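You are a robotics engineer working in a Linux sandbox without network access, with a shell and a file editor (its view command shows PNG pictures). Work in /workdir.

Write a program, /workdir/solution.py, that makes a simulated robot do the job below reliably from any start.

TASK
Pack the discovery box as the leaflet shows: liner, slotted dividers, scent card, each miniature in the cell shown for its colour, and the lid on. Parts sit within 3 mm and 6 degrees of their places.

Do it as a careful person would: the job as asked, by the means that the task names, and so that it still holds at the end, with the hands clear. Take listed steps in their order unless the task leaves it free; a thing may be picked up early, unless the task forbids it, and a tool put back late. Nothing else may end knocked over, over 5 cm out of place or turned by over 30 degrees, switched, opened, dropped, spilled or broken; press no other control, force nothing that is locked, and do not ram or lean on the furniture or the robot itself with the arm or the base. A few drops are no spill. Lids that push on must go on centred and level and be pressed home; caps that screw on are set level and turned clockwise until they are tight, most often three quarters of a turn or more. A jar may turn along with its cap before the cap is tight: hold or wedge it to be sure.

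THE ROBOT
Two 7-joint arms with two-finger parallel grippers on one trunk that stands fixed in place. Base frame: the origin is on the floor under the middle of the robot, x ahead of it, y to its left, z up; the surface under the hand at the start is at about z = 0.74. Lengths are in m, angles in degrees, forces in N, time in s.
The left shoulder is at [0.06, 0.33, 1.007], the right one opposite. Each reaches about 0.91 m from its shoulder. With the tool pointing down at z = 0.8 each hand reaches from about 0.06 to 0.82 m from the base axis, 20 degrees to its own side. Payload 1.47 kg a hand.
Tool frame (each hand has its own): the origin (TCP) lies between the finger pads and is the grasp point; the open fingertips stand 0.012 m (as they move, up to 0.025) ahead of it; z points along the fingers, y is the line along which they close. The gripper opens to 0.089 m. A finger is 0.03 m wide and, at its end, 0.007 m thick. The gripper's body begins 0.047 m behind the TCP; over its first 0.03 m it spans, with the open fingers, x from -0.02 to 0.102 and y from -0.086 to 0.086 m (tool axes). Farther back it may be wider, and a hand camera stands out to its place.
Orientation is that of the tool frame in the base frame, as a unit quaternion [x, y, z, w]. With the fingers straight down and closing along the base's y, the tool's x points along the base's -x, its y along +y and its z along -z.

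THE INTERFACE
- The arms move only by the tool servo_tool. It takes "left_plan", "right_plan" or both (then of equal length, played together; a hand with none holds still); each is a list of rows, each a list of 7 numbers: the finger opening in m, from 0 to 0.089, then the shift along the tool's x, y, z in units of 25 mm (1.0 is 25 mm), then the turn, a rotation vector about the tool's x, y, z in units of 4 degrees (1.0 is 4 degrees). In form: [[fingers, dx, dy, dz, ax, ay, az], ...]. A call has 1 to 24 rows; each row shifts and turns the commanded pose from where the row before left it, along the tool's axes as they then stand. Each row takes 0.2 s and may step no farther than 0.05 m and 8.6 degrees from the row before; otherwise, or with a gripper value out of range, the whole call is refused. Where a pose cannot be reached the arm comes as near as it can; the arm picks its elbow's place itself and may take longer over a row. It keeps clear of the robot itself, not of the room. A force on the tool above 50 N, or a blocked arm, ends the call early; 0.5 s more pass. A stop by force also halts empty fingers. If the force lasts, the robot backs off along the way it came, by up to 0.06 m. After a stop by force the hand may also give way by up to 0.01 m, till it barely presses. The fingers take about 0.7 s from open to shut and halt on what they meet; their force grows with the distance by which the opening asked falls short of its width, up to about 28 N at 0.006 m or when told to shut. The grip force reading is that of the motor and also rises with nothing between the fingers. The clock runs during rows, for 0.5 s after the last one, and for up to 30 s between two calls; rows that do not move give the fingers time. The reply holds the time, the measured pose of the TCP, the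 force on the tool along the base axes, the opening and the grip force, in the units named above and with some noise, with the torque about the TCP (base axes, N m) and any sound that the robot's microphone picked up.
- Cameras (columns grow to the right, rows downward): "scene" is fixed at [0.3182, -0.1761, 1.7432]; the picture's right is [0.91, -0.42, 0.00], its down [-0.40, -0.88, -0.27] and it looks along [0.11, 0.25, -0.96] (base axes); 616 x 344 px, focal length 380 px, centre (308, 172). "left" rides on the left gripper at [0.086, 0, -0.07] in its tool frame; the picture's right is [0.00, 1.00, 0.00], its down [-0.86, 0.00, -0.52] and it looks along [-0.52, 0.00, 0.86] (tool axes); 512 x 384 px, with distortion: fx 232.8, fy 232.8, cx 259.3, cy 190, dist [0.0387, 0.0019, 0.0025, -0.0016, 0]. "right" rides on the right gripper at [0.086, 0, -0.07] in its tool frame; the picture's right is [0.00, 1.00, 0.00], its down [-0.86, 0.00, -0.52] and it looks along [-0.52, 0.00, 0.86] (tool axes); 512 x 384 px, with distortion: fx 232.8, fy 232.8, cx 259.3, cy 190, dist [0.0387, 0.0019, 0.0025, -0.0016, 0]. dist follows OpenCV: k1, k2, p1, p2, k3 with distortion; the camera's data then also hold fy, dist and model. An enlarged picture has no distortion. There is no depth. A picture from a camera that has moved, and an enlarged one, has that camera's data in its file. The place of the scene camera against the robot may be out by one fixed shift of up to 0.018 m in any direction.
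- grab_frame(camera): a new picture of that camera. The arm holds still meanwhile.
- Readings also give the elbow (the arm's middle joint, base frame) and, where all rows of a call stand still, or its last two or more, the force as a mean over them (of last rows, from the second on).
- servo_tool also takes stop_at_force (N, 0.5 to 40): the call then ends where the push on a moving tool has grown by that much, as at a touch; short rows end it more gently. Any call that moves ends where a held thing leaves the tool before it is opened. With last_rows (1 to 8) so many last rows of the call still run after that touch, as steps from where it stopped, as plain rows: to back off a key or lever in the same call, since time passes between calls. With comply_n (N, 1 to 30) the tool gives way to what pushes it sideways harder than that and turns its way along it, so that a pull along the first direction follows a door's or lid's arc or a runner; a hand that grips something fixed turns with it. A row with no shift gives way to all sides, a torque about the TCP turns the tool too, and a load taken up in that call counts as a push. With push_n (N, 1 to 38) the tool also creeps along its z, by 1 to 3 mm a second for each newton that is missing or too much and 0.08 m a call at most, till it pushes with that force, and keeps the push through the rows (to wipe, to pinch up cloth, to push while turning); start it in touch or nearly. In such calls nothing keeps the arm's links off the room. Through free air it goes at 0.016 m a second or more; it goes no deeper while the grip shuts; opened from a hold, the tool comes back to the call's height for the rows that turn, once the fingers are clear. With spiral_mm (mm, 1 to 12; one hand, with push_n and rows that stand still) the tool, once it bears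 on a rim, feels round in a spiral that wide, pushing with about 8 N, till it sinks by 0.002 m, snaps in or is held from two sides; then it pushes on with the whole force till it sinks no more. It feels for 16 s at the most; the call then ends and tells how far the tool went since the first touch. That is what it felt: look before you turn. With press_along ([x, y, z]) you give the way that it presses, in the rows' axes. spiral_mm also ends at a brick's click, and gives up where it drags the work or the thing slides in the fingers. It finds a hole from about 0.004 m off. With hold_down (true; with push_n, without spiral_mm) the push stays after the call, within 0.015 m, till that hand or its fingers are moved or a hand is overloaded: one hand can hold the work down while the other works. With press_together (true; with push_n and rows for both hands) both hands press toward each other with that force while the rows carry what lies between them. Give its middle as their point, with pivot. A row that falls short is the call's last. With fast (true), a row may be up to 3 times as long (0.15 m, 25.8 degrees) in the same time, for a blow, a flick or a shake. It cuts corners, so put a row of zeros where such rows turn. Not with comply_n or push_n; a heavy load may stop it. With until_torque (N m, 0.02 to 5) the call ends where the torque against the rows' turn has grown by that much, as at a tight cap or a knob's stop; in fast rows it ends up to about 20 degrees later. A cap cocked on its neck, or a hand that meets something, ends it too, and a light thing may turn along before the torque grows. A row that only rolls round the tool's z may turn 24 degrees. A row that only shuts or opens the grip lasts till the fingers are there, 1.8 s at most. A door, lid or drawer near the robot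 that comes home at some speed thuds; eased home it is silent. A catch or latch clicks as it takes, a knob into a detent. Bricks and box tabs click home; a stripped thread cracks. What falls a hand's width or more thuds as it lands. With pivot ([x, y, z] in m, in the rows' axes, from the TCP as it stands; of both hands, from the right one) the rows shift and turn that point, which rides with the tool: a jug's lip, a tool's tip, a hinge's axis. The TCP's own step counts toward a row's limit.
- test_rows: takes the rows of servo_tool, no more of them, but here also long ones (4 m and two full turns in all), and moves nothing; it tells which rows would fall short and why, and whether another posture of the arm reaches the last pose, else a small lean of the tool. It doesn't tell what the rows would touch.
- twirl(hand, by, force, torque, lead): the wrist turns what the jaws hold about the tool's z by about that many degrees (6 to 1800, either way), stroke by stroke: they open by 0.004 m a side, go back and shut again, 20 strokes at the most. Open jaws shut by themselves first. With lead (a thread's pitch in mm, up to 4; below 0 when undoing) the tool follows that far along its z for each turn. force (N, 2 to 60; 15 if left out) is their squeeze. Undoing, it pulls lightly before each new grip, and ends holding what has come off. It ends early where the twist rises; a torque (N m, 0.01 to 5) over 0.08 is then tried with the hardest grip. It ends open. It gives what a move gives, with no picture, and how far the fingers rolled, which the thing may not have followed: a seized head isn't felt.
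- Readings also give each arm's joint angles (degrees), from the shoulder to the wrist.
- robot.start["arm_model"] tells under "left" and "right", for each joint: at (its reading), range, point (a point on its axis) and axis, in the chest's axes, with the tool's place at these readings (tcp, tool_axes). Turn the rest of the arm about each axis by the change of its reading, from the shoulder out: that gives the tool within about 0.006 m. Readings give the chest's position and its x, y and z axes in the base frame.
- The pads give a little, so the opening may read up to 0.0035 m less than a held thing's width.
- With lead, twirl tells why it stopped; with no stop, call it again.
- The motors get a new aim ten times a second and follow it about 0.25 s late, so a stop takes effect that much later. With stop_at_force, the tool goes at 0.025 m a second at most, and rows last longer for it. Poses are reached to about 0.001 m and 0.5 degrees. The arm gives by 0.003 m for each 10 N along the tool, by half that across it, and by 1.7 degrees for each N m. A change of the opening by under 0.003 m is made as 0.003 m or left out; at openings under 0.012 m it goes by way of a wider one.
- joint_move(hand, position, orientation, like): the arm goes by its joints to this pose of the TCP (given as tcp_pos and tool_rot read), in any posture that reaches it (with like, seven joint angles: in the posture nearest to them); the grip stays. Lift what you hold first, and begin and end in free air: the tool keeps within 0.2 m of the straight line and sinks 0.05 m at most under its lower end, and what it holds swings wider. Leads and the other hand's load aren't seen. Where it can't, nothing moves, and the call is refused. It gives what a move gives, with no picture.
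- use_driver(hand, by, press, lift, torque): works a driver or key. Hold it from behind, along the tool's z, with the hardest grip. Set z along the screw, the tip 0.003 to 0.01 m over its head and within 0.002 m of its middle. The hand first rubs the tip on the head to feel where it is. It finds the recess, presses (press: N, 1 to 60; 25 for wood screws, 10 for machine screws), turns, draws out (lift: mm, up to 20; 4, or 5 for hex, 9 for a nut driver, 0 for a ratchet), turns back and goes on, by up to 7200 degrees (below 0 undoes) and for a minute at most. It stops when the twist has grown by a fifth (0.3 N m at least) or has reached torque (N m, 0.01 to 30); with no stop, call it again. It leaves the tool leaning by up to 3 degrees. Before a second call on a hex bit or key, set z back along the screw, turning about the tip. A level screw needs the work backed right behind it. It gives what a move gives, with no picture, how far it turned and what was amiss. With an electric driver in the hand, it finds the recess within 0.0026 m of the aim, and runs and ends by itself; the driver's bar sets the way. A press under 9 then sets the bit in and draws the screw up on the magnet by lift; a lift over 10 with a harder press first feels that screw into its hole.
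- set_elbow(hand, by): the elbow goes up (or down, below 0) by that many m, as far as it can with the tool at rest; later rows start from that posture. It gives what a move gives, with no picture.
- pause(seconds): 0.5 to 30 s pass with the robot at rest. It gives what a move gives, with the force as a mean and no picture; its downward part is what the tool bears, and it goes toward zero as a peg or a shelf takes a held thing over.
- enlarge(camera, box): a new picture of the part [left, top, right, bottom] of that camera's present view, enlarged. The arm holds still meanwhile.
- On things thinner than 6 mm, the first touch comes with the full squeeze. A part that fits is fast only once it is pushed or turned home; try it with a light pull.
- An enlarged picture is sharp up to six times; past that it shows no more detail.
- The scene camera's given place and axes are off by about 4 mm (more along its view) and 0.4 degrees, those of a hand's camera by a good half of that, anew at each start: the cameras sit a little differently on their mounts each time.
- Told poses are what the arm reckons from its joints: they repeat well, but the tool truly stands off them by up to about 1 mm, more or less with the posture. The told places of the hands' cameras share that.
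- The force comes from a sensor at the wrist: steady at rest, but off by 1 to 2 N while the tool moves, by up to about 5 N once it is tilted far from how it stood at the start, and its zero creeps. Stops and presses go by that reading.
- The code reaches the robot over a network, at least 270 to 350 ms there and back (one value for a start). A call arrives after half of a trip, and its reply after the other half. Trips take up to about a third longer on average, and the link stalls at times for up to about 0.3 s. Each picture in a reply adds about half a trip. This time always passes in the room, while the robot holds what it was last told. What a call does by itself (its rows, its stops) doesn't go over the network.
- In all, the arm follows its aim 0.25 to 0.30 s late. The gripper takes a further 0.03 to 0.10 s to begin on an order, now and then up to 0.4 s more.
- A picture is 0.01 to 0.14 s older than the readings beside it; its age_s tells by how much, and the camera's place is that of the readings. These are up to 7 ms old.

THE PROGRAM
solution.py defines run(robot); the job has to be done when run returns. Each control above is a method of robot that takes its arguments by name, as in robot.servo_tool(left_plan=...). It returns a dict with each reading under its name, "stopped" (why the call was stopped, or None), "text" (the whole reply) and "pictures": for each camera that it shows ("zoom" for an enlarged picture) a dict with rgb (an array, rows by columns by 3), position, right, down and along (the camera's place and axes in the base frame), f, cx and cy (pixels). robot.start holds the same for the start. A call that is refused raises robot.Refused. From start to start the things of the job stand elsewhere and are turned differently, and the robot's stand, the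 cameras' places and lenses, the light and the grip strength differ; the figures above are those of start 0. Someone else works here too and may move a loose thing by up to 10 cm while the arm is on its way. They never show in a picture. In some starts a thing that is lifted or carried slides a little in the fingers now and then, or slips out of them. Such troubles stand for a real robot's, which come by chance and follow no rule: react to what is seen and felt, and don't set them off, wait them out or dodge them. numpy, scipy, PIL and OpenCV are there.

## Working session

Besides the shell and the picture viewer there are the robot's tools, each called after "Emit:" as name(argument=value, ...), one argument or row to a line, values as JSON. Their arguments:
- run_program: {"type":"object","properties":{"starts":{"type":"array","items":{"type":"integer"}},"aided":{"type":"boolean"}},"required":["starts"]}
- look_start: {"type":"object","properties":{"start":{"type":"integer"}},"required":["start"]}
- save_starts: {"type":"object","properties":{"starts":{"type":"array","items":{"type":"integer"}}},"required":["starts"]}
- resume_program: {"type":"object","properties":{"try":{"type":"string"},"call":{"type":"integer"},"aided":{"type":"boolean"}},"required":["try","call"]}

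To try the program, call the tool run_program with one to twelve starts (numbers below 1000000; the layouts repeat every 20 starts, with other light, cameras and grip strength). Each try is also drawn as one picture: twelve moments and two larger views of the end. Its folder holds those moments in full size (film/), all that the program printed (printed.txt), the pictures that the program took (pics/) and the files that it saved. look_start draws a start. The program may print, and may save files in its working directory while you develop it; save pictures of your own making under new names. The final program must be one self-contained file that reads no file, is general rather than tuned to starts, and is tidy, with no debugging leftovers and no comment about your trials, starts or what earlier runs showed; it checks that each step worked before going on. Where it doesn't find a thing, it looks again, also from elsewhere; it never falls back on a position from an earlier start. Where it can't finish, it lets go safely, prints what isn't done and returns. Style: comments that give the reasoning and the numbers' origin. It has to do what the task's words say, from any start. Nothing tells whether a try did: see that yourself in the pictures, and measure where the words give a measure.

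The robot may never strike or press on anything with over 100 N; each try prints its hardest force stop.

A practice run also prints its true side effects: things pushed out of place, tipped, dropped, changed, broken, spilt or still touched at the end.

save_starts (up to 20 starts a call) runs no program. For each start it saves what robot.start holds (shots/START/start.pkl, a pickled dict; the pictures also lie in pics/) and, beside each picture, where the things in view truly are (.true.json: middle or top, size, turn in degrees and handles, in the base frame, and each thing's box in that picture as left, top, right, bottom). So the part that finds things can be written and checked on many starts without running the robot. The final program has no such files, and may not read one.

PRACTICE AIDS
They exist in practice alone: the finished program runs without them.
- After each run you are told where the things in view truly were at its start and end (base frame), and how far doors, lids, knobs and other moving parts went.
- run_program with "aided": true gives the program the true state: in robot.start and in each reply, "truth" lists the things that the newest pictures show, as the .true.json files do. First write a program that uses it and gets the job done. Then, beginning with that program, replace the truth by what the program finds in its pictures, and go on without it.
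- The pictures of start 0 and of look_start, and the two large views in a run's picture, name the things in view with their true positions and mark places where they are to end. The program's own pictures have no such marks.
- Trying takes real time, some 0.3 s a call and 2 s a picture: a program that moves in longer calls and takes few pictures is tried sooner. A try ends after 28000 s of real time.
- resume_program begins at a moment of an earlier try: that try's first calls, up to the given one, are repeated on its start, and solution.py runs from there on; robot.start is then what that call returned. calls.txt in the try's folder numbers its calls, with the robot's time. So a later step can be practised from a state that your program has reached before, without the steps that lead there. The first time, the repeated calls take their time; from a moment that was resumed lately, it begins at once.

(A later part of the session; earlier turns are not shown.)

```bash
cd /workdir; cat src/c_vision.py src/d_arm.py
```

```text
# ---------------------------------------------------------------- pictures and outline fitting

# Mixes of R, G, B. "maroon" and "yellow" are near zero on wood, so shadows barely show in them.
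CHANNEL_MIX = {"light": (0, 0.3, 0.7), "maroon": (1, -1.3, 0), "yellow": (0.5, 0.5, -1.6)}
CHANNELS = [*CHANNEL_MIX, "any"]


class View:
    """A picture without distortion, with the pose of its camera."""

    def __init__(self, picture, mount_error=np.eye(4), solids=()):
        self.rgb = picture["rgb"]
        self.focal = np.array([picture["f"], picture.get("fy", picture["f"])], float)
        self.centre = np.array([picture["cx"], picture["cy"]], float)
        if picture.get("dist") is not None:
            K = np.array([[self.focal[0], 0, self.centre[0]], [0, self.focal[1], self.centre[1]],
                          [0, 0, 1]])
            self.rgb = cv2.undistort(self.rgb, K, np.array(picture["dist"], float))
        axes = np.column_stack([picture[k] for k in ("right", "down", "along")])
        self.told = pose(1000 * np.array(picture["position"]),
                         np.degrees(Rotation.from_matrix(axes).as_rotvec()))
        self.pose = self.told @ mount_error
        self.solids = list(solids)
        self.image = cv2.GaussianBlur(self.rgb.astype(np.float32), (0, 0), 0.6)
        self.image *= 180 / max(np.percentile(self.image.max(2), 85), 20)

    @property
    def eye(self):
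        return self.pose[:3, 3]

    def project(self, points):
        c = apply(inverse(self.pose), points)
        return c[..., :2] / np.maximum(c[..., 2:], 1) * self.focal + self.centre

    def inside(self, pixels, margin=0):
        size = np.array(self.rgb.shape[1::-1])
        return np.all((pixels >= margin) & (pixels <= size - 1 - margin), axis=-1)

    def sample(self, pixels):
        pixels = pixels.astype(np.float32)
        return cv2.remap(self.image, pixels[..., 0], pixels[..., 1], cv2.INTER_LINEAR,
                         borderMode=cv2.BORDER_REPLICATE)


class Edges:
    """The visible edge samples of a shape at pose T in one view, and the contrast that the
    picture shows across each of them, up to `reach` mm to either side."""

    def __init__(self, view, shape, T, reach):
        table = np.array(shape.outline(apply(inverse(T), view.eye))).reshape(-1, 12)
        points = apply(T, table[:, :3])
        along, inward = table[:, 3:6] @ T[:3, :3].T, table[:, 6:9] @ T[:3, :3].T
        across = unit(np.cross(along, points - view.eye))
        across *= np.where(np.sum(across * inward, 1) < 0, -1, 1)[:, None]
        points -= across * table[:, 11:]
        solids = view.solids + [(T, solid) for solid in shape.solids]
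        keep = view.inside(view.project(points), 4) & ~hidden(points, view.eye, solids)
        self.points, self.across, table = points[keep], across[keep], table[keep]
        self.view, self.count = view, int(keep.sum())
        if not self.count:
            return
        self.pixel = np.median(apply(inverse(view.pose), self.points)[:, 2]) / view.focal[0]
        self.step = self.pixel / 2
        half = int(reach / self.step) + 4
        self.offsets = np.arange(-half + 1, half) * self.step
        line = self.points[:, None] + np.outer(np.arange(-half, half + 1), self.step)[None] \
            * self.across[:, None]
        profile = sum(view.sample(view.project(line + k * self.pixel * along[keep][:, None]))
                      for k in (-1.5, 0, 1.5)) / 3
        slope = profile[:, 2:] - profile[:, :-2]
        self.contrast = np.linalg.norm(slope, axis=2) / 1.7
        for index, mix in enumerate(CHANNEL_MIX.values()):
            rows = table[:, 9] == index
            self.contrast[rows] = slope[rows] @ mix * table[rows, 10:11]

    def rates(self, pivot):
        """How far each sample moves across its edge per mm and degree of motion about `pivot`."""
        turn = np.radians(np.cross(self.points - pivot[:3, 3], self.across))
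        return np.hstack([self.across @ pivot[:3, :3], turn @ pivot[:3, :3]])

    def votes(self, blur):
        """Contrast squashed to 0..1, so that no strong stray edge outvotes several true ones."""
        strength = np.maximum(self.contrast, 0)
        votes = ndimage.maximum_filter1d(strength / (strength + 8), 1 + 2 * int(blur / self.step), 1)
        return ndimage.gaussian_filter1d(votes, max(0.5 * blur / self.step, 0.5), 1)

    def nearest(self, reach):
        """Offset to each sample's best edge, and whether it stands out from the grain."""
        c = self.contrast
        peak = np.zeros(c.shape, bool)
        peak[:, 1:-1] = (c[:, 1:-1] >= c[:, 2:]) & (c[:, 1:-1] > c[:, :-2]) & (c[:, 1:-1] > 2.5)
        merit = peak * np.sqrt(np.abs(c)) * np.exp(-(self.offsets / reach) ** 2)
        j = np.clip(merit.argmax(1), 1, c.shape[1] - 2)
        rows = np.arange(self.count)
        left, top, right = c[rows, j - 1], c[rows, j], c[rows, j + 1]
        fine = np.clip(0.5 * (left - right) / np.minimum(left - 2 * top + right, -1e-6), -1, 1)
        return self.offsets[j] + fine * self.step, peak[rows, j]


class Fit:
    def __init__(self, T, matched=0.0, count=0):
        self.pose, self.matched, self.count = T, matched, count


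def moved_about(pivot, motion):
    return pivot @ pose(motion[:3], motion[3:]) @ inverse(pivot)


def search_grid(views, shape, T, pivot, spread):
    """The best start for a fit, from a grid over the three least certain freedoms."""
    seen = [e for e in (Edges(view, shape, T, 0) for view in views) if e.count]
    if not seen:
        return T
    lever = np.sqrt(np.mean(np.vstack([e.rates(pivot) for e in seen]) ** 2, 0))
    span = 2.5 * spread * lever
    blur = max(span.max() / 10, 0.4)
    axes = [np.zeros(1)] * 6
    for k in np.argsort(-span)[:3]:
        axes[k] = np.linspace(-2.5, 2.5, 1 + 2 * int(np.ceil(1.5 * span[k] / blur))) * spread[k]
    grid = np.array(list(itertools.product(*axes)))
    score = np.zeros(len(grid))
    for edges in (Edges(e.view, shape, T, 2.5 * span.max() + 1) for e in seen):
        votes = edges.votes(blur)
        for rates, row in zip(edges.rates(pivot), votes):
            score += np.interp(grid @ rates, edges.offsets, row, left=0, right=0)
    score *= 1 - 0.01 * np.sum((grid / spread) ** 2, 1)
    return moved_about(pivot, grid[score.argmax()]) @ T


def fit(views, shape, guess, spread, pivot=None, mount_spread=None):
    """Fit a shape's outline to the views. `spread` is how far (one sigma, in shift and turn about
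    `pivot`) the true pose may be from the guess. With mount_spread the views' common camera mount
    is corrected too. Fit.matched is the share of the outline that lies on edges in the picture."""
    spread = np.array(spread, float)
    pivot = guess if pivot is None else pivot
    T = search_grid(views, shape, guess, pivot, spread)
    sigma = spread if mount_spread is None else np.r_[spread, mount_spread]
    result = Fit(T)
    for reach in (2.0, 1.4, 1.0, 0.7, 0.5, 0.5):
        rates, offsets, scales, count = [], [], [], 0
        for view in views:
            scale = max(reach, 2 * np.linalg.norm(T[:3, 3] - view.eye) / view.focal[0])
            edges = Edges(view, shape, T, 1.5 * scale)
            count += edges.count
            if edges.count:
                offset, found = edges.nearest(scale)
                J = edges.rates(pivot)
                if mount_spread is not None:
                    J = np.hstack([J, -edges.rates(view.pose)])
                rates.append(J[found])
                offsets.append(offset[found])
                scales.append(np.full(found.sum(), scale))
        if count < 8:
            return Fit(guess)
        J, offset, scale = np.vstack(rates), np.concatenate(offsets), np.concatenate(scales)
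        so_far = inverse(pivot) @ T @ inverse(guess) @ pivot
        state = np.r_[so_far[:3, 3], turn_of(so_far)]
        if mount_spread is not None:
            mount = inverse(views[0].told) @ views[0].pose
            state = np.r_[state, mount[:3, 3], turn_of(mount)]
        motion = np.zeros(len(sigma))
        for _ in range(4):
            # Neighbouring samples err together, so each counts as good to 0.7 only.
            weight = 1 / (0.7 * (1 + (2 * (offset - J @ motion) / scale) ** 2)) ** 2
            motion = np.linalg.solve(J.T @ (J * weight[:, None]) + np.diag(sigma ** -2.0),
                                     J.T @ (weight * offset) - state / sigma ** 2)
        T = moved_about(pivot, motion[:6]) @ T
        if mount_spread is not None:
            for view in views:
                view.pose = view.pose @ pose(motion[6:9], motion[9:])
        result = Fit(T, np.sum(np.abs(offset - J @ motion) < 0.6 * scale) / count, count)
    return result


# ---------------------------------------------------------------- the arms

OPEN = 88.8
CARRY = TABLE + 165  # the TCP's height in transit: a held part clears all on the table by 25


def finger_tip(gap):
    """How far the fingertips stand ahead of the TCP; the fingers swing on links."""
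    return np.interp(gap, (0, 20, 50, 89), (24.4, 25.1, 22.5, 12))


class Arm:
    def __init__(self, robot, side):
        self.robot, self.side, self.reading = robot, side, robot.start
        self.aim = self.pose  # the controller's commanded pose, from which rows count
        self.opening = OPEN
        self.lens = View(robot.start["pictures"][side])
        self.lens_distortion = robot.start["pictures"][side].get("dist", np.zeros(5))
        self.mount = inverse(self.pose) @ self.lens.told
        self.mount_error = np.eye(4)
        model = robot.start["arm_model"][side]
        joints = 1000 * np.array(model["point"])
        self.shoulder = joints[0] + 1000 * np.array(robot.start["chest position"])
        self.stretch = np.linalg.norm(joints[3] - joints[0]) + np.linalg.norm(joints[4] - joints[3])
        roll_axis, to_tcp = np.array(model["axis"][6]), 1000 * np.array(model["tcp"]) - joints[4]
        self.hand_length = abs(to_tcp @ roll_axis)
        self.wrist_offset = np.linalg.norm(np.cross(to_tcp, roll_axis))
        self.mirror = 1 if side == "left" else -1

    # --- readings

    @property
    def pose(self):
        T = pose(1000 * np.array(self.reading[self.side + "_tcp_pos"]))
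        T[:3, :3] = Rotation.from_quat(self.reading[self.side + "_tool_rot"]).as_matrix()
        return T

    @property
    def gap(self):
        return 1000 * self.reading[self.side + "_finger_gap"]

    @property
    def joints(self):
        return self.reading[self.side + "_joint angles"]

    @property
    def force(self):
        return np.array(self.reading[self.side + "_contact_force"])

    def solids(self):
        """Pads, ribs and links of the fingers and the gripper's body, each 1 oversize."""
        inner, tip = self.gap / 2 - 0.5, finger_tip(self.gap) + 1
        blocks = [block((-32, 32), (-70, 70), (-160, -40))]
        for s in (-1, 1):
            blocks += [block((-16, 16), (s * inner, s * (inner + 8.5)), (-20, tip)),
                       block((-9, 9), (s * inner, s * (inner + 15)), (-20, tip - 5)),
                       block((-15, 15), (s * inner, s * (inner + 55)), (-47, tip - 40))]
        return [(self.pose, b) for b in blocks]

    # --- what the arm can reach

    def bearing(self, T):
        return np.degrees(np.arctan2(T[1, 3] - self.shoulder[1], T[0, 3] - self.shoulder[0]))

    def slack(self, T):
        """How far from fully stretched the arm is with the tool at T."""
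        flange = T[:3, 3] - self.hand_length * T[:3, 2] - self.shoulder
        ahead = flange @ T[:3, 2]
        aside = np.linalg.norm(flange - ahead * T[:3, 2])
        return self.stretch - np.hypot(ahead, aside - self.wrist_offset)

    def roll(self, T):
        """The last joint's angle at T with the elbow up: zero with the camera facing outward."""
        return self.mirror * wrap(yaw_of(T) - self.bearing(T) - 180)

    # --- moving

    def play(self, poses, opening=None, **options):
        """Run through the poses. Returns why the robot stopped early, or None."""
        self.opening = self.opening if opening is None else min(opening, OPEN)
        for first in range(0, len(poses), 24):
            rows, before = [], self.aim
            for T in poses[first:first + 24]:
                step = inverse(before) @ T
                rows.append([float(v) for v in (self.opening / 1000, *step[:3, 3] / 25,
                                                *turn_of(step) / 4)])
                before = T
            self.reading = self.robot.servo_tool(**{self.side + "_plan": rows}, **options)
            self.aim = before
            if self.reading["stopped"]:
                self.aim = self.pose
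                return self.reading["stopped"]
        return None

    def follow_reading(self, share):
        """Correct the reckoned commanded pose by part of what the arm reports."""
        error = inverse(self.aim) @ self.pose
        self.aim = self.aim @ pose(share * error[:3, 3], share * turn_of(error))

    def path(self, start, goal, roll, speed):
        """Rows from start to goal that ease in and out, turning the way the last joint allows."""
        swing = wrap(self.bearing(goal) - self.bearing(start))
        turn = min((wrap(yaw_of(goal) - yaw_of(start)) + k for k in (-360, 0, 360)),
                   key=lambda d: abs(roll + self.mirror * (d - swing)) + 0.05 * abs(d))
        turned = upright(yaw=turn) @ start
        lean = turn_of(inverse(turned) @ goal)
        shift = goal[:3, 3] - start[:3, 3]
        # Easing peaks at 1.5 times the mean step; a row may turn 8.6 degrees.
        count = int(max(np.linalg.norm(shift) / speed, (abs(turn) + np.linalg.norm(lean)) / 5.5)) + 2
        poses = []
        for t in np.arange(1, count + 1) / count:
            t = t * t * (3 - 2 * t)
            T = upright(yaw=t * turn) @ start @ pose(turn=t * lean)
            T[:3, 3] = start[:3, 3] + t * shift
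            poses.append(T)
        return poses, roll + self.mirror * (turn - swing)

    def move(self, *goals, opening=None, speed=30.0):
        """Go through free air to each goal in turn."""
        poses, start, roll = [], self.aim, self.joints[6]
        for goal in goals:
            if max(difference(start, goal)) > 0.05 or not poses:
                more, roll = self.path(start, goal, roll, speed)
                poses, start = poses + more, goal
        stopped = self.play(poses, opening)
        off, turned = difference(self.pose, goals[-1])
        if stopped or off > 4 or turned > 2:
            self.aim = self.pose
            raise Trouble(f"the {self.side} hand did not arrive ({stopped or f'{off:.0f} mm short'})")
        self.follow_reading(0.5)

    def travel(self, goal, opening=None):
        """Rise to carrying height, cross over, and come down on the goal."""
        up, over = self.aim.copy(), goal.copy()
        if np.linalg.norm(goal[:2, 3] - up[:2, 3]) < 5 and difference(up, goal)[1] < 5:
            return self.move(goal, opening=opening)
        up[2, 3], over[2, 3] = max(up[2, 3], CARRY), max(over[2, 3], CARRY)
        self.move(up, over, goal, opening=opening)

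    def feel_to(self, goal, force, step):
        """A straight move that ends at a touch. The stop comes 0.25 s late, so rows of `step` mm
        add about 4 N per mm. Returns how far short of the goal the hand ended."""
        start = self.aim
        count = max(1, int(np.ceil(difference(start, goal)[0] / step)))
        whole = inverse(start) @ goal
        poses = [start @ pose(t * whole[:3, 3], t * turn_of(whole))
                 for t in np.arange(1, count + 1) / count]
        stopped = self.play(poses, stop_at_force=force)
        short = (goal[:3, 3] - self.pose[:3, 3]) @ unit(goal[:3, 3] - start[:3, 3])
        return max(short, 0.01) if stopped else 0.0

    def grip(self, opening):
        self.play([self.aim], opening)

    # --- the hand's camera

    def looking_at(self, point, distance, yaw, slant=31.0, lean=0.0):
        """The tool pose whose camera sees `point` at `slant` degrees from straight down."""
        T = tool_down((0, 0, 0), yaw, lean)
        ray = apply(upright(yaw=yaw), (np.sin(np.radians(slant)), 0, -np.cos(np.radians(slant))))
        T[:3, 3] = point - distance * ray - apply(T, self.mount[:3, 3])
        return T

    def picture(self, points=None):
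        """A new picture, enlarged as far as it goes while it still holds the points."""
        height, width = self.lens.rgb.shape[:2]
        if points is not None:
            seen = apply(inverse(self.pose @ self.mount @ self.mount_error), points)
            flat = seen[:, :2] / np.maximum(seen[:, 2:], 1)
            radial = 1 + self.lens_distortion[0] * np.minimum(np.sum(flat ** 2, 1, keepdims=True), 2)
            pixels = np.clip(flat * radial * self.lens.focal + self.lens.centre, 0, (width, height))
            low, high = pixels.min(0), pixels.max(0)
            half = np.array([width, height]) / 2 * max(*(high - low) / (width, height), 1 / 6)
            middle = np.clip((low + high) / 2, half, (width, height) - half)
            if half[0] < 0.43 * width:
                box = [int(round(v)) for v in (*(middle - half), *(middle + half))]
                reply = self.robot.enlarge(camera=self.side, box=box)
                return View(reply["pictures"]["zoom"], self.mount_error, self.solids())
        reply = self.robot.grab_frame(camera=self.side)
        return View(reply["pictures"][self.side], self.mount_error, self.solids())
```

```bash
cd /workdir; cat src/dev_hooks.py exp1.py; cat mt.py; ls runs runs/007*; 
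```

```text
# ======================= development hooks (not part of the final program)
import pickle, os, time as _time
_N=[0]; _DRAW=[True]; _ROBOT=[None]
def overlay(view,shape,T,im=None):
    if im is None: im=view.rgb[:,:,::-1].copy()
    e=Edges(view,shape,T,1.5)
    if e.count:
        sc=max(0.5,2*e.pixel)
        off,found=e.nearest(sc)
        for u,o,f in zip(view.project(e.points),off,found):
            cv2.circle(im,tuple((u*16).astype(int).tolist()),12,(0,255,0) if f and abs(o)<0.6*sc else (255,0,255),-1,cv2.LINE_AA,4)
    return im
def fmt(T): return f'[{T[0,3]:.1f} {T[1,3]:.1f} {T[2,3]:.1f} yaw {yaw_of(T):.1f} tilt {min(tilt_of(T),180-tilt_of(T)):.1f}]'
def fmt6(D): return np.round(np.r_[D[:3,3],turn_of(D)],2).tolist()
_fit=fit
def fit(views,shape,guess,spread,pivot=None,mount_spread=None):
    t0=_time.time()
    before=[v.pose.copy() for v in views]
    r=_fit(views,shape,guess,spread,pivot,mount_spread)
    _N[0]+=1; nm=type(shape).__name__
    pv=guess if pivot is None else pivot
    print(f'   fit{_N[0]:03d} {nm} m={r.matched:.2f} n={r.count} {fmt(r.pose)} d={fmt6(inverse(pv)@r.pose@inverse(guess)@pv)} {_time.time()-t0:.1f}s')
    if _DRAW[0]:
        os.makedirs('fits',exist_ok=True)
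        cv2.imwrite(f'fits/{_N[0]:03d}_{nm}.jpg',overlay(views[-1],shape,r.pose),[1,88])
        pickle.dump(dict(views=[dict(rgb=cv2.imencode('.png',v.rgb)[1],focal=v.focal,centre=v.centre,told=v.told,pose=p,solids=v.solids) for v,p in zip(views,before)],shape=nm,attrs=dict(vars(shape)),guess=guess,spread=spread,pivot=pivot,mount_spread=mount_spread,result=r.pose,matched=r.matched),open(f'fits/{_N[0]:03d}_{nm}.pkl','wb'))
    return r
_feel=Arm.feel_to
def feel_to(self,goal,force,step):
    f0=self.force; r=_feel(self,goal,force,step)
    print(f'   feel {self.side} short={r:.1f} err={np.round(self.pose[:3,3]-goal[:3,3],1).tolist()} dF={np.round(self.force-f0,1).tolist()} gap={self.gap:.1f} t={self.reading["time"]}',self.reading['stopped'] or '', [l for l in self.reading['text'].split('\n') if 'sound' in l or 'hear' in l])
    return r
Arm.feel_to=feel_to
def truth_things(truth):
    out={}; n={}
    for t in truth:
        c=1000*np.array(t['centre']); c[2]-=500*t['size'][2]
        T=upright(*c,t['yaw']); nm=t['name']
        if nm=='grooved liner': T=T@upright(y=-2.9)
        if 'divider' in nm and 'rack' not in nm: n[nm]=n.get(nm,0)+1; nm+=f' {n[nm]}'
        out[nm]=T
    return out

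def run(robot):
    L,R=Arm(robot,'left'),Arm(robot,'right')
    tr=truth_things(robot.start['truth'])
    R.move(tool_down((400,-400,1050),-90))
    liner=Thing('liner',Liner(),tr['grooved liner']); box=Thing('box',Box(),tr['discovery box'])
    views=[]
    for yaw in (87,177,267):
        L.move(L.looking_at(apply(liner.pose,(0,0,30)),230,yaw,25)); views.append(L.picture(liner.corners(8)))
    f=fit(views,liner.shape,liner.pose,(3,3,.3,.2,.2,2),mount_spread=(2.5,2.5,2.5,.25,.25,.25)); liner.pose=f.pose
    L.mount_error=inverse(views[0].told)@views[0].pose; print('mount',fmt6(L.mount_error))
    # grasp the -y wall
    grasp=tool_down((0,-51.5,40-11+finger_tip(6)),180)
    L.travel(raised(liner.pose@grasp,50),opening=20)
    v=L.picture(liner.corners(5)); liner.pose=fit([v],liner.shape,liner.pose,(1,1,.5,.3,.3,.5)).pose
    L.move(raised(liner.pose@grasp,14)); L.feel_to(liner.pose@grasp,4,2)
    L.grip(0); print('gap',L.gap,L.force); liner.ride_on(L); g0=liner.local
    L.move(raised(L.aim,60)); print('gap',L.gap,L.force,L.reading['left_torque'])
    pad=lambda A:A.pose@pose((0,0,19))
    v=L.picture(liner.corners(5)); liner.pose=fit([v],liner.shape,liner.pose,(1,.5,1,2,1,1),pad(L)).pose
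    tgt=lambda:box.pose@upright(0,-2.9,3)
    L.travel(upright(-60,0,70)@tgt()@inverse(liner.local)@pose((0,0,0)))
    print(L.joints)
    v=L.picture(np.vstack([liner.corners(5),box.corners(5)])); liner.pose=fit([v],liner.shape,liner.pose,(1,.5,1,1,1,1),pad(L)).pose
    v.solids+=liner.solids(); box.pose=fit([v],box.shape,box.pose,(2,2,1,1,1,1)).pose
    L.move(raised(tgt(),70)@inverse(liner.local)@pose((-40,0,0)))
    v=L.picture(np.vstack([liner.corners(5),box.corners(5)])); liner.pose=fit([v],liner.shape,liner.pose,(1,.5,1,1,1,1),pad(L)).pose
    v.solids+=liner.solids(); box.pose=fit([v],box.shape,box.pose,(1,1,.7,.5,.5,.5)).pose
    L.move(raised(tgt(),38)@inverse(liner.local))
    v=L.picture(np.vstack([liner.corners(5),box.corners(5)])); liner.pose=fit([v],liner.shape,liner.pose,(1,.5,1,1,1,1),pad(L)).pose
    v.solids+=liner.solids(); box.pose=fit([v],box.shape,box.pose,(.5,.5,.5,.3,.3,.3)).pose
    L.move(raised(tgt(),31)@inverse(liner.local)); print(fmt6(inverse(tgt())@liner.pose))
    if not L.feel_to(raised(tgt(),21)@inverse(liner.local),4,.8):
        L.feel_to(raised(tgt(),3)@inverse(liner.local),4,2)
        L.feel_to(raised(tgt(),-2)@inverse(liner.local),3,.7)
    print(fmt6(inverse(tgt())@liner.pose))
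    liner.ride_on(None); L.grip(14); L.move(raised(L.aim,50))
    L.move(L.looking_at(apply(liner.pose,(0,0,30)),200,yaw_of(L.aim),25)); v=L.picture(box.corners(8))
    liner.pose=fit([v],liner.shape,tgt(),(1,1,1,1,1,1)).pose
    v.solids+=liner.solids(); box.pose=fit([v],box.shape,box.pose,(1,1,.7,.5,.5,.5)).pose
    print('liner in box',fmt6(inverse(tgt())@liner.pose))
    rack=Thing('rack',Rack(),upright(454,338,740,-81))
    for nm,shape,loc in (('black divider 1',BLACK_DIVIDER,upright(0,16.5)),('black divider 2',BLACK_DIVIDER,upright(0,-16.5)),('yellow divider 1',YELLOW_DIVIDER,upright(16.5,0,0,90)),('yellow divider 2',YELLOW_DIVIDER,upright(-16.5,0,0,90)),('scent card',CARD,upright(0,55.85))):
        d=Thing(nm,shape,tr[nm]); print(nm)
        grasp=tool_down((0,0,shape.height-10+finger_tip(2)),180)
        L.travel(raised(d.pose@grasp,55)@pose((-25,0,0)),opening=12)
        v=L.picture(d.corners(5)); v.solids+=rack.solids(); d.pose=fit([v],shape,d.pose,(1.5,1.5,.3,1,.2,1),d.pose@upright(z=shape.height)).pose
        top=apply(d.pose,(0,0,shape.height)); G=upright(*(top-shape.height*Z),yaw_of(d.pose))
        L.move(raised(G@grasp,14)); L.feel_to(G@grasp,4,2); L.grip(0); d.pose=G; d.ride_on(L); print('gap',L.gap,L.force)
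        L.feel_to(raised(L.aim,20),8,4); L.move(raised(L.aim,50))
        near=lambda:np.array([c for c in d.corners(6) if apply(inverse(L.pose),c)[0]>0]+[apply(L.pose,(12,0,20))])
        v=L.picture(near()); d.pose=fit([v],shape,d.pose,(1,.5,.5,1,1,.5),pad(L)).pose
        if nm[-1]!='2':
            L.travel(tool_down((500,150,920),180)); R.move(R.looking_at(apply(d.pose,(0,0,20)),300,90,75,-40))
            v=R.picture(d.corners(8)); v.solids+=L.solids(); fit([v],shape,d.pose,(2,.5,2,.3,1,.5),pad(L)); cv2.imwrite(f'side_{nm[0]}.png',v.rgb[:,:,::-1])
            R.move(tool_down((400,-400,1050),90))
        opts=[loc,loc@upright(yaw=180)]; loc=min(opts,key=lambda o:abs(L.roll(liner.pose@o@inverse(d.local))))
        at=lambda h:liner.pose@raised(loc,h)@inverse(d.local)
        L.travel(at(50))
        v=L.picture(liner.corners(3)); v.solids+=d.solids(); liner.pose=fit([v],liner.shape,liner.pose,(1,1,.5,.3,.3,.5)).pose
        v=L.picture(near()); d.pose=fit([v],shape,d.pose,(1,.5,.5,1,1,.5),pad(L)).pose
        L.move(at(43)); print(fmt6(inverse(liner.pose@loc)@d.pose))
        if not L.feel_to(at(34),4,.8):
            if 'yellow' in nm: L.feel_to(at(12),4,1.5)
            elif not L.feel_to(at(3),4,2): L.feel_to(at(-2),3,.7)
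        print(fmt6(inverse(liner.pose@loc)@d.pose))
        d.ride_on(None); L.grip(9); L.move(raised(L.aim,50))
        L.move(L.looking_at(apply(liner.pose,(0,0,30)),200,yaw_of(L.aim),25)); v=L.picture(box.corners(8))
        liner.pose=fit([v],liner.shape,liner.pose,(1,1,.5,.5,.5,.5)).pose; v.solids+=liner.solids()
        fit([v],shape,liner.pose@loc,(.3,.3,2,.3,1,.3))
import sys,cv2,numpy as np
# mt.py out ncols [rot] files...
out=sys.argv[1]; n=int(sys.argv[2]); fs=sys.argv[3:]; rot=False; sc=1
if fs[0]=='rot': rot=True; fs=fs[1:]
if fs[0].startswith('x'): sc=float(fs[0][1:]); fs=fs[1:]
ims=[cv2.imread(f) for f in fs]
if rot: ims=[i[::-1,::-1].copy() for i in ims]
if sc!=1: ims=[cv2.resize(i,None,fx=sc,fy=sc,interpolation=cv2.INTER_AREA if sc<1 else cv2.INTER_CUBIC) for i in ims]
for i,f in zip(ims,fs): cv2.putText(i,f.split('/')[-1][:-4],(3,12),0,0.45,(0,255,255),1)
h=max(i.shape[0] for i in ims); w=max(i.shape[1] for i in ims)
ims=[cv2.copyMakeBorder(i,0,h-i.shape[0],0,w-i.shape[1],0) for i in ims]
while len(ims)%n: ims.append(np.zeros_like(ims[0]))
cv2.imwrite(out,np.vstack([np.hstack(ims[i:i+n]) for i in range(0,len(ims),n)]))
runs:
002_start1
003_start6
004_start6
005_start6
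006_start6
007_start6

runs/007_start6:
calls.txt
film
film.png
fits
pics
printed.txt
side_b.png
side_s.png
side_y.png
solution.py
```

View /workdir/runs/007_start6/film.png

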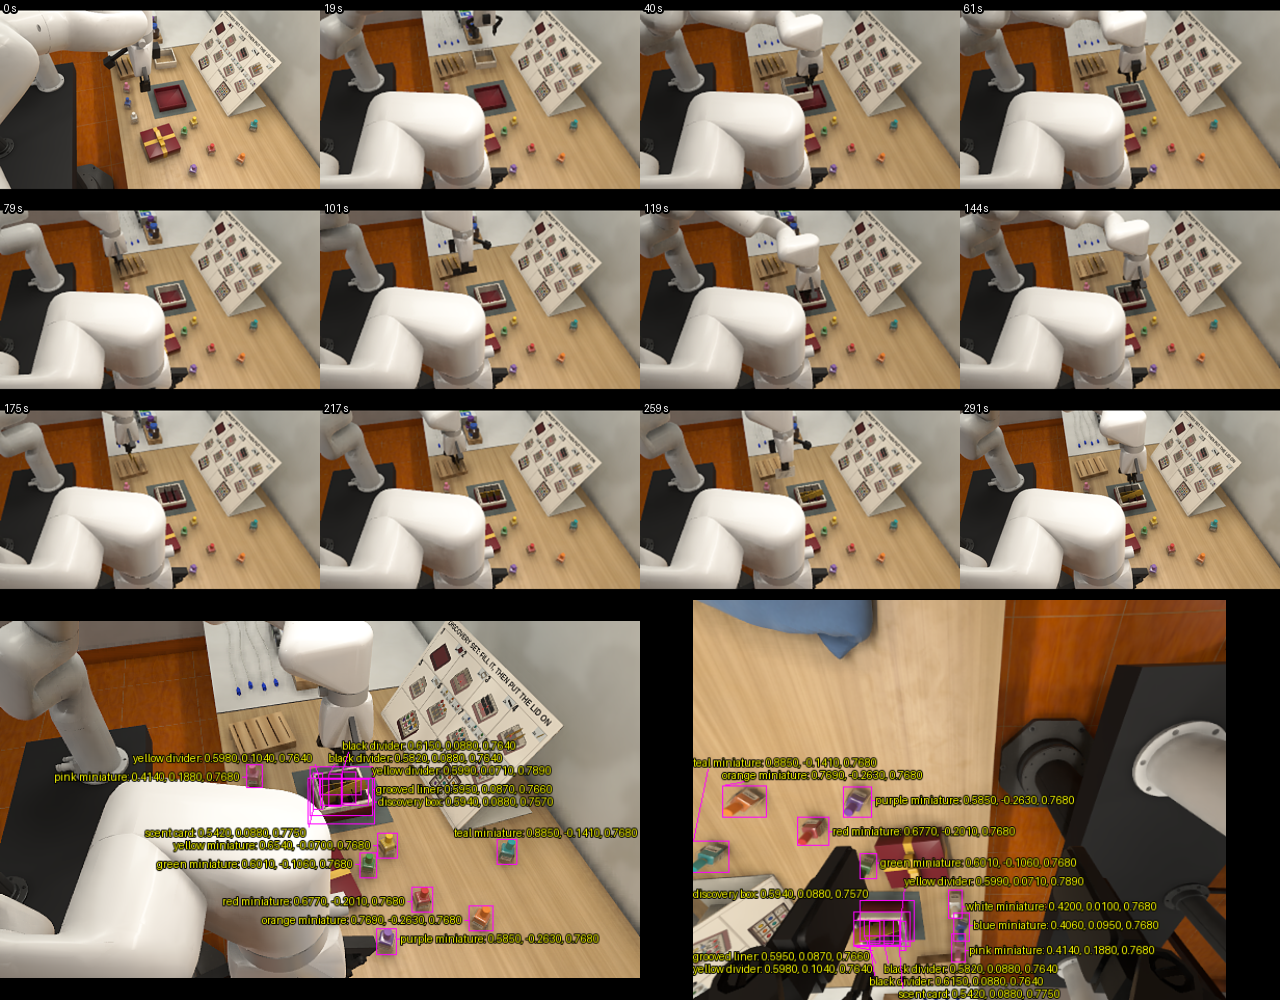

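```bash
cd /workdir; cat runs/007_start6/printed.txt | cut -c1-190; ls runs/007_start6/fits | head -100 | tr '\n' ' '; ls shots/6 shots/6/pics; cat shots/6/pics/*scene*.true.json | head -c 3000
```

```text
   fit001 Liner m=1.00 n=678 [636.7 354.1 740.0 yaw -3.3 tilt 0.1] d=[0.88, -0.96, -0.03, -0.12, 0.01, -0.33] 0.2s
mount [0.84, -0.93, -2.86, -0.04, -0.06, -0.05]
   fit002 Liner m=1.00 n=194 [636.6 354.2 739.8 yaw -3.3 tilt 0.2] d=[-0.05, 0.12, -0.21, -0.04, 0.08, 0.01] 0.1s
   feel left short=0.0 err=[0.3, -0.7, -0.3] dF=[0.0, -0.3, -0.3] gap=19.6 t=30.6  []
gap 6.0 [0.  0.1 0.5]
gap 6.0 [ 0.   0.1 -0.4] [-0.04, 0.01, 0.0]
   fit003 Liner m=1.00 n=150 [636.4 354.0 799.8 yaw -2.9 tilt 0.4] d=[0.25, 0.61, 0.35, -0.05, 0.0, -0.27] 0.1s
[69.8, 42.4, -58.6, 95.2, 39.2, 65.4, 90.6]
   fit004 Liner m=1.00 n=148 [537.3 87.2 815.6 yaw 90.2 tilt 0.2] d=[-0.73, 0.25, -0.16, -0.14, -0.04, -0.03] 0.1s
   fit005 Box m=0.93 n=175 [594.8 86.3 741.8 yaw 90.4 tilt 0.7] d=[-1.67, -0.77, -0.16, -0.11, -0.73, 0.43] 0.1s
   fit006 Liner m=0.99 n=145 [597.8 45.5 814.7 yaw 90.1 tilt 0.7] d=[-0.81, -0.15, -0.46, -0.01, 0.1, -0.07] 0.0s
   fit007 Box m=0.99 n=222 [594.8 87.5 741.5 yaw 90.3 tilt 0.1] d=[1.19, -0.04, -0.33, 0.18, 0.72, -0.11] 0.1s
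   fit008 Liner m=1.00 n=148 [597.7 87.4 782.8 yaw 90.5 tilt 0.1] d=[0.15, 0.05, 0.5, -0.22, -0.1, 0.09] 0.0s
   fit009 Box m=0.73 n=143 [594.6 87.6 741.6 yaw 90.3 tilt 0.1] d=[0.08, 0.22, 0.1, -0.11, 0.07, -0.04] 0.0s
[-0.29, 0.74, 30.31, -0.1, 0.08, -0.39]
   feel left short=0.0 err=[-0.2, -0.3, 1.0] dF=[0.2, -0.4, 0.1] gap=6.0 t=50.6  []
   feel left short=0.0 err=[-0.5, -0.5, 0.3] dF=[-0.2, 0.3, -0.2] gap=6.0 t=53.5  []
   feel left short=3.0 err=[-0.0, -0.1, 3.0] dF=[0.2, 0.2, 1.0] gap=6.0 t=56.3 stopped in row 8 (left hand): the force on the tool changed by as much as was asked; the commanded pose now lie
[-0.37, -0.05, 0.91, -0.1, 0.07, 0.18]
   fit010 Liner m=1.00 n=209 [597.7 87.2 745.6 yaw 90.5 tilt 0.2] d=[-0.42, -0.17, 0.97, 0.03, 0.14, 0.26] 0.1s
   fit011 Box m=0.94 n=85 [595.4 85.6 741.9 yaw 90.5 tilt 0.2] d=[-1.96, -0.78, 0.25, -0.01, 0.09, 0.24] 0.0s
liner in box [1.53, 0.61, 0.72, 0.04, 0.04, 0.02]
black divider 1
   fit012 Plate m=0.78 n=98 [394.6 327.0 752.0 yaw -82.0 tilt 0.4] d=[1.04, 0.19, -0.04, 0.4, -0.02, -0.98] 0.0s
   feel left short=0.0 err=[0.4, -0.3, 1.0] dF=[-0.4, 0.1, -0.1] gap=10.8 t=75.7  []
gap 2.0 [ 0.2 -0.1  0.7]
   feel left short=0.0 err=[0.3, -0.3, 0.6] dF=[-0.5, 0.3, -0.6] gap=2.0 t=79.0  []
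   fit013 Plate m=0.75 n=79 [394.1 326.5 822.6 yaw -81.5 tilt 1.2] d=[0.21, -0.74, -0.01, -0.85, 0.07, -0.48] 0.0s
   fit014 Plate m=0.97 n=154 [498.7 149.0 871.9 yaw 0.4 tilt 1.3] d=[-1.01, 0.13, -2.17, -0.01, -0.29, 0.02] 0.1s
   fit015 Liner m=1.00 n=196 [597.7 87.2 745.6 yaw 90.5 tilt 0.1] d=[0.01, -0.07, -0.02, 0.05, -0.11, -0.02] 0.1s
   fit016 Plate m=0.74 n=78 [582.0 88.0 795.6 yaw -89.6 tilt 0.8] d=[-0.65, -0.09, -0.04, 0.86, -0.16, 0.28] 0.0s
[0.26, -0.03, 43.42, 0.28, -0.21, -0.17]
   feel left short=0.0 err=[-0.1, 0.1, -0.1] dF=[0.0, 0.2, -0.2] gap=2.0 t=112.2  []
   feel left short=0.0 err=[0.8, 0.3, 0.3] dF=[0.1, -0.4, 0.2] gap=2.0 t=116.3  []
   feel left short=2.4 err=[1.0, 0.2, 2.4] dF=[0.2, 0.2, 0.4] gap=2.0 t=119.1 stopped in row 8 (left hand): the force on the tool changed by as much as was asked; the commanded pose now lies
[-0.13, 0.87, 0.42, -0.21, -0.04, -0.17]
   fit017 Liner m=0.99 n=209 [598.2 87.3 745.9 yaw 90.2 tilt 0.1] d=[0.1, -0.51, 0.33, 0.03, -0.14, -0.31] 0.1s
   fit018 Plate m=0.49 n=103 [581.8 87.3 745.7 yaw -89.8 tilt 0.1] d=[0.0, 0.12, -0.29, 0.03, -0.01, -0.02] 0.0s
black divider 2
   fit019 Plate m=0.85 n=98 [424.2 332.0 752.0 yaw -82.4 tilt 0.3] d=[1.04, -0.13, -0.03, 0.31, -0.02, -1.43] 0.0s
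   feel left short=0.0 err=[0.3, 0.8, -0.2] dF=[0.0, 0.2, 0.0] gap=12.0 t=133.6  []
gap 2.0 [0.2 0.1 0.7]
   feel left short=0.0 err=[0.4, 0.7, -0.1] dF=[-0.8, -0.1, -0.3] gap=2.0 t=136.8  []
   fit020 Plate m=0.92 n=79 [424.7 331.3 822.1 yaw -82.2 tilt 0.2] d=[-0.04, -0.81, -0.02, -0.15, 0.05, -0.22] 0.0s
   fit021 Liner m=0.97 n=196 [598.1 87.1 746.0 yaw 90.2 tilt 0.1] d=[-0.2, 0.13, 0.05, 0.01, 0.02, 0.0] 0.1s
   fit022 Plate m=0.90 n=79 [615.3 88.5 795.3 yaw -90.0 tilt 0.2] d=[-0.56, -0.06, -0.05, -0.21, -0.14, 0.11] 0.0s
[-0.37, -0.19, 42.78, -0.22, 0.15, -0.25]
   feel left short=0.0 err=[0.3, 0.1, 0.7] dF=[-0.1, -0.2, -0.2] gap=2.0 t=149.4  []
   feel left short=0.0 err=[0.0, -0.1, 1.2] dF=[-0.3, -0.1, 0.1] gap=2.0 t=153.6  []
   feel left short=0.0 err=[0.4, -0.1, 2.1] dF=[-0.1, 0.4, 1.2] gap=2.0 t=156.1  []
[0.03, 0.23, 0.08, -0.14, 0.06, -0.25]
   fit023 Liner m=0.97 n=213 [598.2 87.2 745.6 yaw 89.9 tilt 0.1] d=[0.1, -0.12, -0.34, 0.03, 0.08, -0.36] 0.1s
   fit024 Plate m=0.71 n=105 [613.6 87.2 741.4 yaw -90.1 tilt 0.3] d=[0.0, -1.09, -4.21, 0.37, 0.03, -0.0] 0.0s
yellow divider 1
   fit025 Plate m=0.97 n=156 [454.7 336.1 752.0 yaw -82.4 tilt 0.3] d=[2.02, 0.64, -0.05, -0.34, -0.02, -1.35] 0.0s
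   feel left short=0.0 err=[0.4, 0.2, 0.3] dF=[0.3, 0.3, -0.1] gap=12.0 t=170.5  []
gap 2.0 [-1.5 -0.2  0.9]
   feel left short=0.0 err=[0.4, 0.5, 0.8] dF=[1.3, 0.2, -0.5] gap=2.0 t=173.8  []
   fit026 Plate m=0.97 n=78 [455.7 336.7 822.5 yaw -82.3 tilt 0.1] d=[-0.46, -0.36, -0.04, -0.06, -0.09, -0.05] 0.0s
   fit027 Plate m=0.99 n=154 [499.5 149.8 871.7 yaw 0.1 tilt 0.4] d=[-0.12, -0.13, -2.18, 0.03, -0.18, -0.04] 0.1s
   fit028 Liner m=1.00 n=149 [598.3 87.1 745.9 yaw 89.8 tilt 0.2] d=[-0.09, -0.12, 0.27, 0.04, 0.04, -0.02] 0.1s
   fit029 Plate m=1.00 n=78 [598.5 103.8 796.2 yaw -0.1 tilt 0.3] d=[-0.19, 0.23, -0.01, 0.01, -0.05, 0.22] 0.0s
[-0.01, 0.09, 43.02, -0.04, 0.09, 0.03]
   feel left short=0.0 err=[0.3, 0.0, -0.3] dF=[-0.1, -0.2, 0.0] gap=2.0 t=198.2  []
   feel left short=0.0 err=[0.3, -0.0, -1.2] dF=[0.0, -0.1, 0.1] gap=2.0 t=202.1  []
[0.26, -0.06, 10.82, -0.04, 0.09, 0.03]
   fit030 Liner m=0.97 n=185 [598.4 86.8 745.8 yaw 89.8 tilt 0.2] d=[-0.33, -0.06, -0.14, -0.07, 0.07, -0.06] 0.1s
   fit031 Plate m=0.84 n=104 [598.5 103.5 746.6 yaw -0.3 tilt 0.3] d=[0.0, 0.21, 0.88, -0.07, 0.06, -0.08] 0.0s
yellow divider 2
   fit032 Plate m=0.78 n=98 [485.2 342.3 752.0 yaw -82.2 tilt 0.1] d=[0.07, 2.32, 0.0, -0.1, 0.0, -1.21] 0.0s
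   feel left short=0.0 err=[-0.1, -0.1, -0.2] dF=[-0.2, -0.4, -0.2] gap=12.0 t=217.4  []
gap 2.0 [-0.9 -0.3  0.6]
   feel left short=0.0 err=[-0.1, 0.0, -0.2] dF=[0.6, 0.5, -0.4] gap=2.0 t=220.9  []
   fit033 Plate m=0.89 n=85 [485.6 342.0 822.4 yaw -81.8 tilt 0.1] d=[0.04, -0.23, 0.0, 0.08, 0.02, -0.21] 0.0s
   fit034 Liner m=0.97 n=151 [598.4 87.0 745.8 yaw 89.8 tilt 0.2] d=[0.21, -0.02, 0.02, 0.0, 0.01, -0.02] 0.0s
   fit035 Plate m=0.92 n=79 [597.9 69.6 795.7 yaw -0.9 tilt 0.3] d=[0.07, 0.36, 0.01, -0.07, -0.0, 0.23] 0.0s
[-0.03, 0.03, 42.35, 0.01, 0.16, -0.16]
   feel left short=5.5 err=[0.1, -0.6, 5.6] dF=[-0.8, 0.2, 1.2] gap=2.0 t=233.5 stopped in row 8 (left hand): the force on the tool changed by as much as was asked; the commanded pose now li
[0.38, -0.56, 39.55, 0.01, -0.3, 0.3]
   fit036 Liner m=0.94 n=184 [598.5 86.6 745.8 yaw 89.8 tilt 0.2] d=[-0.39, -0.05, 0.0, 0.03, -0.0, 0.06] 0.0s
   fit037 Plate m=0.22 n=104 [598.4 69.7 747.3 yaw 0.1 tilt 0.3] d=[0.0, -0.43, 1.44, 0.08, 0.2, 0.23] 0.0s
scent card
   fit038 Plate m=1.00 n=103 [515.6 345.1 743.9 yaw -82.1 tilt 0.2] d=[2.24, 2.49, -0.07, -0.24, -0.02, -1.1] 0.0s
   feel left short=0.0 err=[0.2, 0.3, -0.3] dF=[0.1, 0.0, -0.5] gap=12.0 t=248.5  []
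gap 1.2 [-0.8 -0.2  0.4]
   feel left short=0.0 err=[-0.0, 0.2, -0.6] dF=[0.7, 0.3, -0.4] gap=1.2 t=251.8  []
   fit039 Plate m=0.88 n=88 [516.4 345.0 814.3 yaw -82.0 tilt 0.3] d=[0.3, -0.32, 0.02, 0.01, 0.23, -0.08] 0.0s
   fit040 Plate m=0.45 n=159 [500.1 150.0 847.6 yaw 0.3 tilt 0.3] d=[-0.18, 0.06, -0.89, -0.01, -0.22, -0.02] 0.1s
   fit041 Liner m=0.84 n=185 [598.7 86.7 745.8 yaw 89.9 tilt 0.2] d=[0.13, -0.2, 0.04, 0.06, -0.17, 0.05] 0.1s
   fit042 Plate m=0.91 n=94 [542.6 87.3 795.5 yaw -90.0 tilt 0.3] d=[-0.02, -0.37, -0.01, -0.31, -0.01, -0.22] 0.0s
[-0.39, -0.33, 43.14, -0.14, -0.08, 0.15]
   feel left short=0.0 err=[0.1, -0.0, -0.5] dF=[-0.4, 0.3, 0.3] gap=1.2 t=278.7  []
   feel left short=0.0 err=[0.5, 0.4, 0.2] dF=[-0.1, 0.0, -0.3] gap=1.2 t=282.9  []
   feel left short=2.3 err=[0.4, -0.0, 2.3] dF=[0.2, 0.2, 0.6] gap=1.2 t=285.6 stopped in row 8 (left hand): the force on the tool changed by as much as was asked; the commanded pose now lie
[0.22, 0.29, 0.34, -0.06, -0.16, -0.34]
   fit043 Liner m=0.86 n=210 [598.7 86.8 745.6 yaw 89.8 tilt 0.1] d=[0.05, -0.04, -0.2, -0.07, -0.01, -0.05] 0.1s
   fit044 Plate m=0.89 n=75 [542.8 86.9 746.2 yaw -90.6 tilt 0.1] d=[0.07, -0.01, 0.45, 0.03, -0.12, -0.38] 0.0s
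001_Liner.jpg 001_Liner.pkl 002_Liner.jpg 002_Liner.pkl 003_Liner.jpg 003_Liner.pkl 004_Liner.jpg 004_Liner.pkl 005_Box.jpg 005_Box.pkl 006_Liner.jpg 006_Liner.pkl 007_Box.jpg 007_Box.pkl 008_Liner.jpg 008_Liner.pkl 009_Box.jpg 009_Box.pkl 010_Liner.jpg 010_Liner.pkl 011_Box.jpg 011_Box.pkl 012_Plate.jpg 012_Plate.pkl 013_Plate.jpg 013_Plate.pkl 014_Plate.jpg 014_Plate.pkl 015_Liner.jpg 015_Liner.pkl 016_Plate.jpg 016_Plate.pkl 017_Liner.jpg 017_Liner.pkl 018_Plate.jpg 018_Plate.pkl 019_Plate.jpg 019_Plate.pkl 020_Plate.jpg 020_Plate.pkl 021_Liner.jpg 021_Liner.pkl 022_Plate.jpg 022_Plate.pkl 023_Liner.jpg 023_Liner.pkl 024_Plate.jpg 024_Plate.pkl 025_Plate.jpg 025_Plate.pkl 026_Plate.jpg 026_Plate.pkl 027_Plate.jpg 027_Plate.pkl 028_Liner.jpg 028_Liner.pkl 029_Plate.jpg 029_Plate.pkl 030_Liner.jpg 030_Liner.pkl 031_Plate.jpg 031_Plate.pkl 032_Plate.jpg 032_Plate.pkl 033_Plate.jpg 033_Plate.pkl 034_Liner.jpg 034_Liner.pkl 035_Plate.jpg 035_Plate.pkl 036_Liner.jpg 036_Liner.pkl 037_Plate.jpg 037_Plate.pkl 038_Plate.jpg 038_Plate.pkl 039_Plate.jpg 039_Plate.pkl 040_Plate.jpg 040_Plate.pkl 041_Liner.jpg 041_Liner.pkl 042_Plate.jpg 042_Plate.pkl 043_Liner.jpg 043_Liner.pkl 044_Plate.jpg 044_Plate.pkl shots/6:
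pics
start.pkl

shots/6/pics:
000_left.json
000_left.png
000_left.true.json
000_right.json
000_right.png
000_right.true.json
000_scene.json
000_scene.png
000_scene.true.json
{"time_s": 0.0, "things": [{"name": "discovery box", "centre": [0.594, 0.088, 0.757], "size": [0.117, 0.123, 0.03], "yaw": 90.0, "tilt": 0, "foot_top_z": [0.742, 0.772], "box": [296, 142, 360, 196]}, {"name": "grooved liner", "centre": [0.636, 0.358, 0.76], "size": [0.109, 0.115, 0.04], "yaw": -3.0, "tilt": 0, "foot_top_z": [0.74, 0.78], "box": [295, 72, 340, 114]}, {"name": "black divider", "centre": [0.394, 0.328, 0.77], "size": [0.102, 0.002, 0.036], "yaw": -81.0, "tilt": 0, "foot_top_z": [0.752, 0.788], "box": [222, 95, 235, 126]}, {"name": "yellow divider", "centre": [0.454, 0.338, 0.77], "size": [0.102, 0.002, 0.036], "yaw": -81.0, "tilt": 0, "foot_top_z": [0.752, 0.788], "box": [244, 88, 257, 120]}, {"name": "black divider", "centre": [0.424, 0.333, 0.77], "size": [0.102, 0.002, 0.036], "yaw": -81.0, "tilt": 0, "foot_top_z": [0.752, 0.788], "box": [233, 91, 246, 123]}, {"name": "yellow divider", "centre": [0.483, 0.342, 0.77], "size": [0.102, 0.002, 0.036], "yaw": -81.0, "tilt": 0, "foot_top_z": [0.752, 0.788]}, {"name": "scent card", "centre": [0.513, 0.347, 0.773], "size": [0.085, 0.001, 0.058], "yaw": -81.0, "tilt": 0, "foot_top_z": [0.744, 0.802]}, {"name": "red miniature", "centre": [0.677, -0.201, 0.768], "size": [0.029, 0.029, 0.056], "yaw": -3.0, "tilt": 0, "foot_top_z": [0.74, 0.796], "box": [396, 256, 416, 280]}, {"name": "orange miniature", "centre": [0.769, -0.263, 0.768], "size": [0.029, 0.029, 0.056], "yaw": -139.0, "tilt": 0, "foot_top_z": [0.74, 0.796], "box": [451, 274, 474, 298]}, {"name": "yellow miniature", "centre": [0.654, -0.07, 0.768], "size": [0.029, 0.029, 0.056], "yaw":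 9.0, "tilt": 0, "foot_top_z": [0.74, 0.796], "box": [363, 204, 382, 228]}, {"name": "green miniature", "centre": [0.601, -0.106, 0.768], "size": [0.029, 0.029, 0.056], "yaw": -23.0, "tilt": 0, "foot_top_z": [0.74, 0.796], "box": [346, 223, 362, 247]}, {"name": "teal miniature", "centre": [0.885, -0.141, 0.768], "size": [0.029, 0.029, 0.056], "yaw": -30.0, "tilt": 0, "foot_top_z": [0.74, 0.796], "box": [478, 210, 497, 234]}, {"name": "blue miniature", "centre": [0.406, 0.095, 0.768], "size": [0.029, 0.029, 0.056], "yaw": -27.0, "tilt": 0, "foot_top_z": [0.74, 0.796], "box": [239, 167, 255, 189]}, {"name": "purple miniature", "centre": [0.585, -0.263, 0.768], "size": [0.029, 0.029, 0.056], "yaw": 150.0, "tilt": 0, "foot_top_z": [0.74, 0.796], "box": [362, 296, 381, 321]}, {"name": "pink miniature", "centre": [0.414, 0.188, 0.768], "size": [0.029, 0.029, 0.056], "yaw": 159.0, "tilt": 0, "foot_top_z": [0.74, 0.796], "box": [237, 138, 252, 160]}, {"name": "white miniature", "centre": [0.42, 0.01, 0.768], "size": [0.029, 0.029, 0.056], "yaw": -176.0, "tilt": 0, "foot_top_z": [0.74, 0.796], "box": [251, 195, 267, 218]}]}
```

```bash
cd /workdir; F=runs/007_start6/fits; python3 mt.py v/a.png 3 rot $F/032_Plate.jpg $F/033_Plate.jpg $F/034_Liner.jpg $F/035_Plate.jpg $F/016_Plate.jpg $F/042_Plate.jpg; python3 -c "
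import cv2;print(cv2.imread('v/a.png').shape)"
```

```text
(768, 1536, 3)
```

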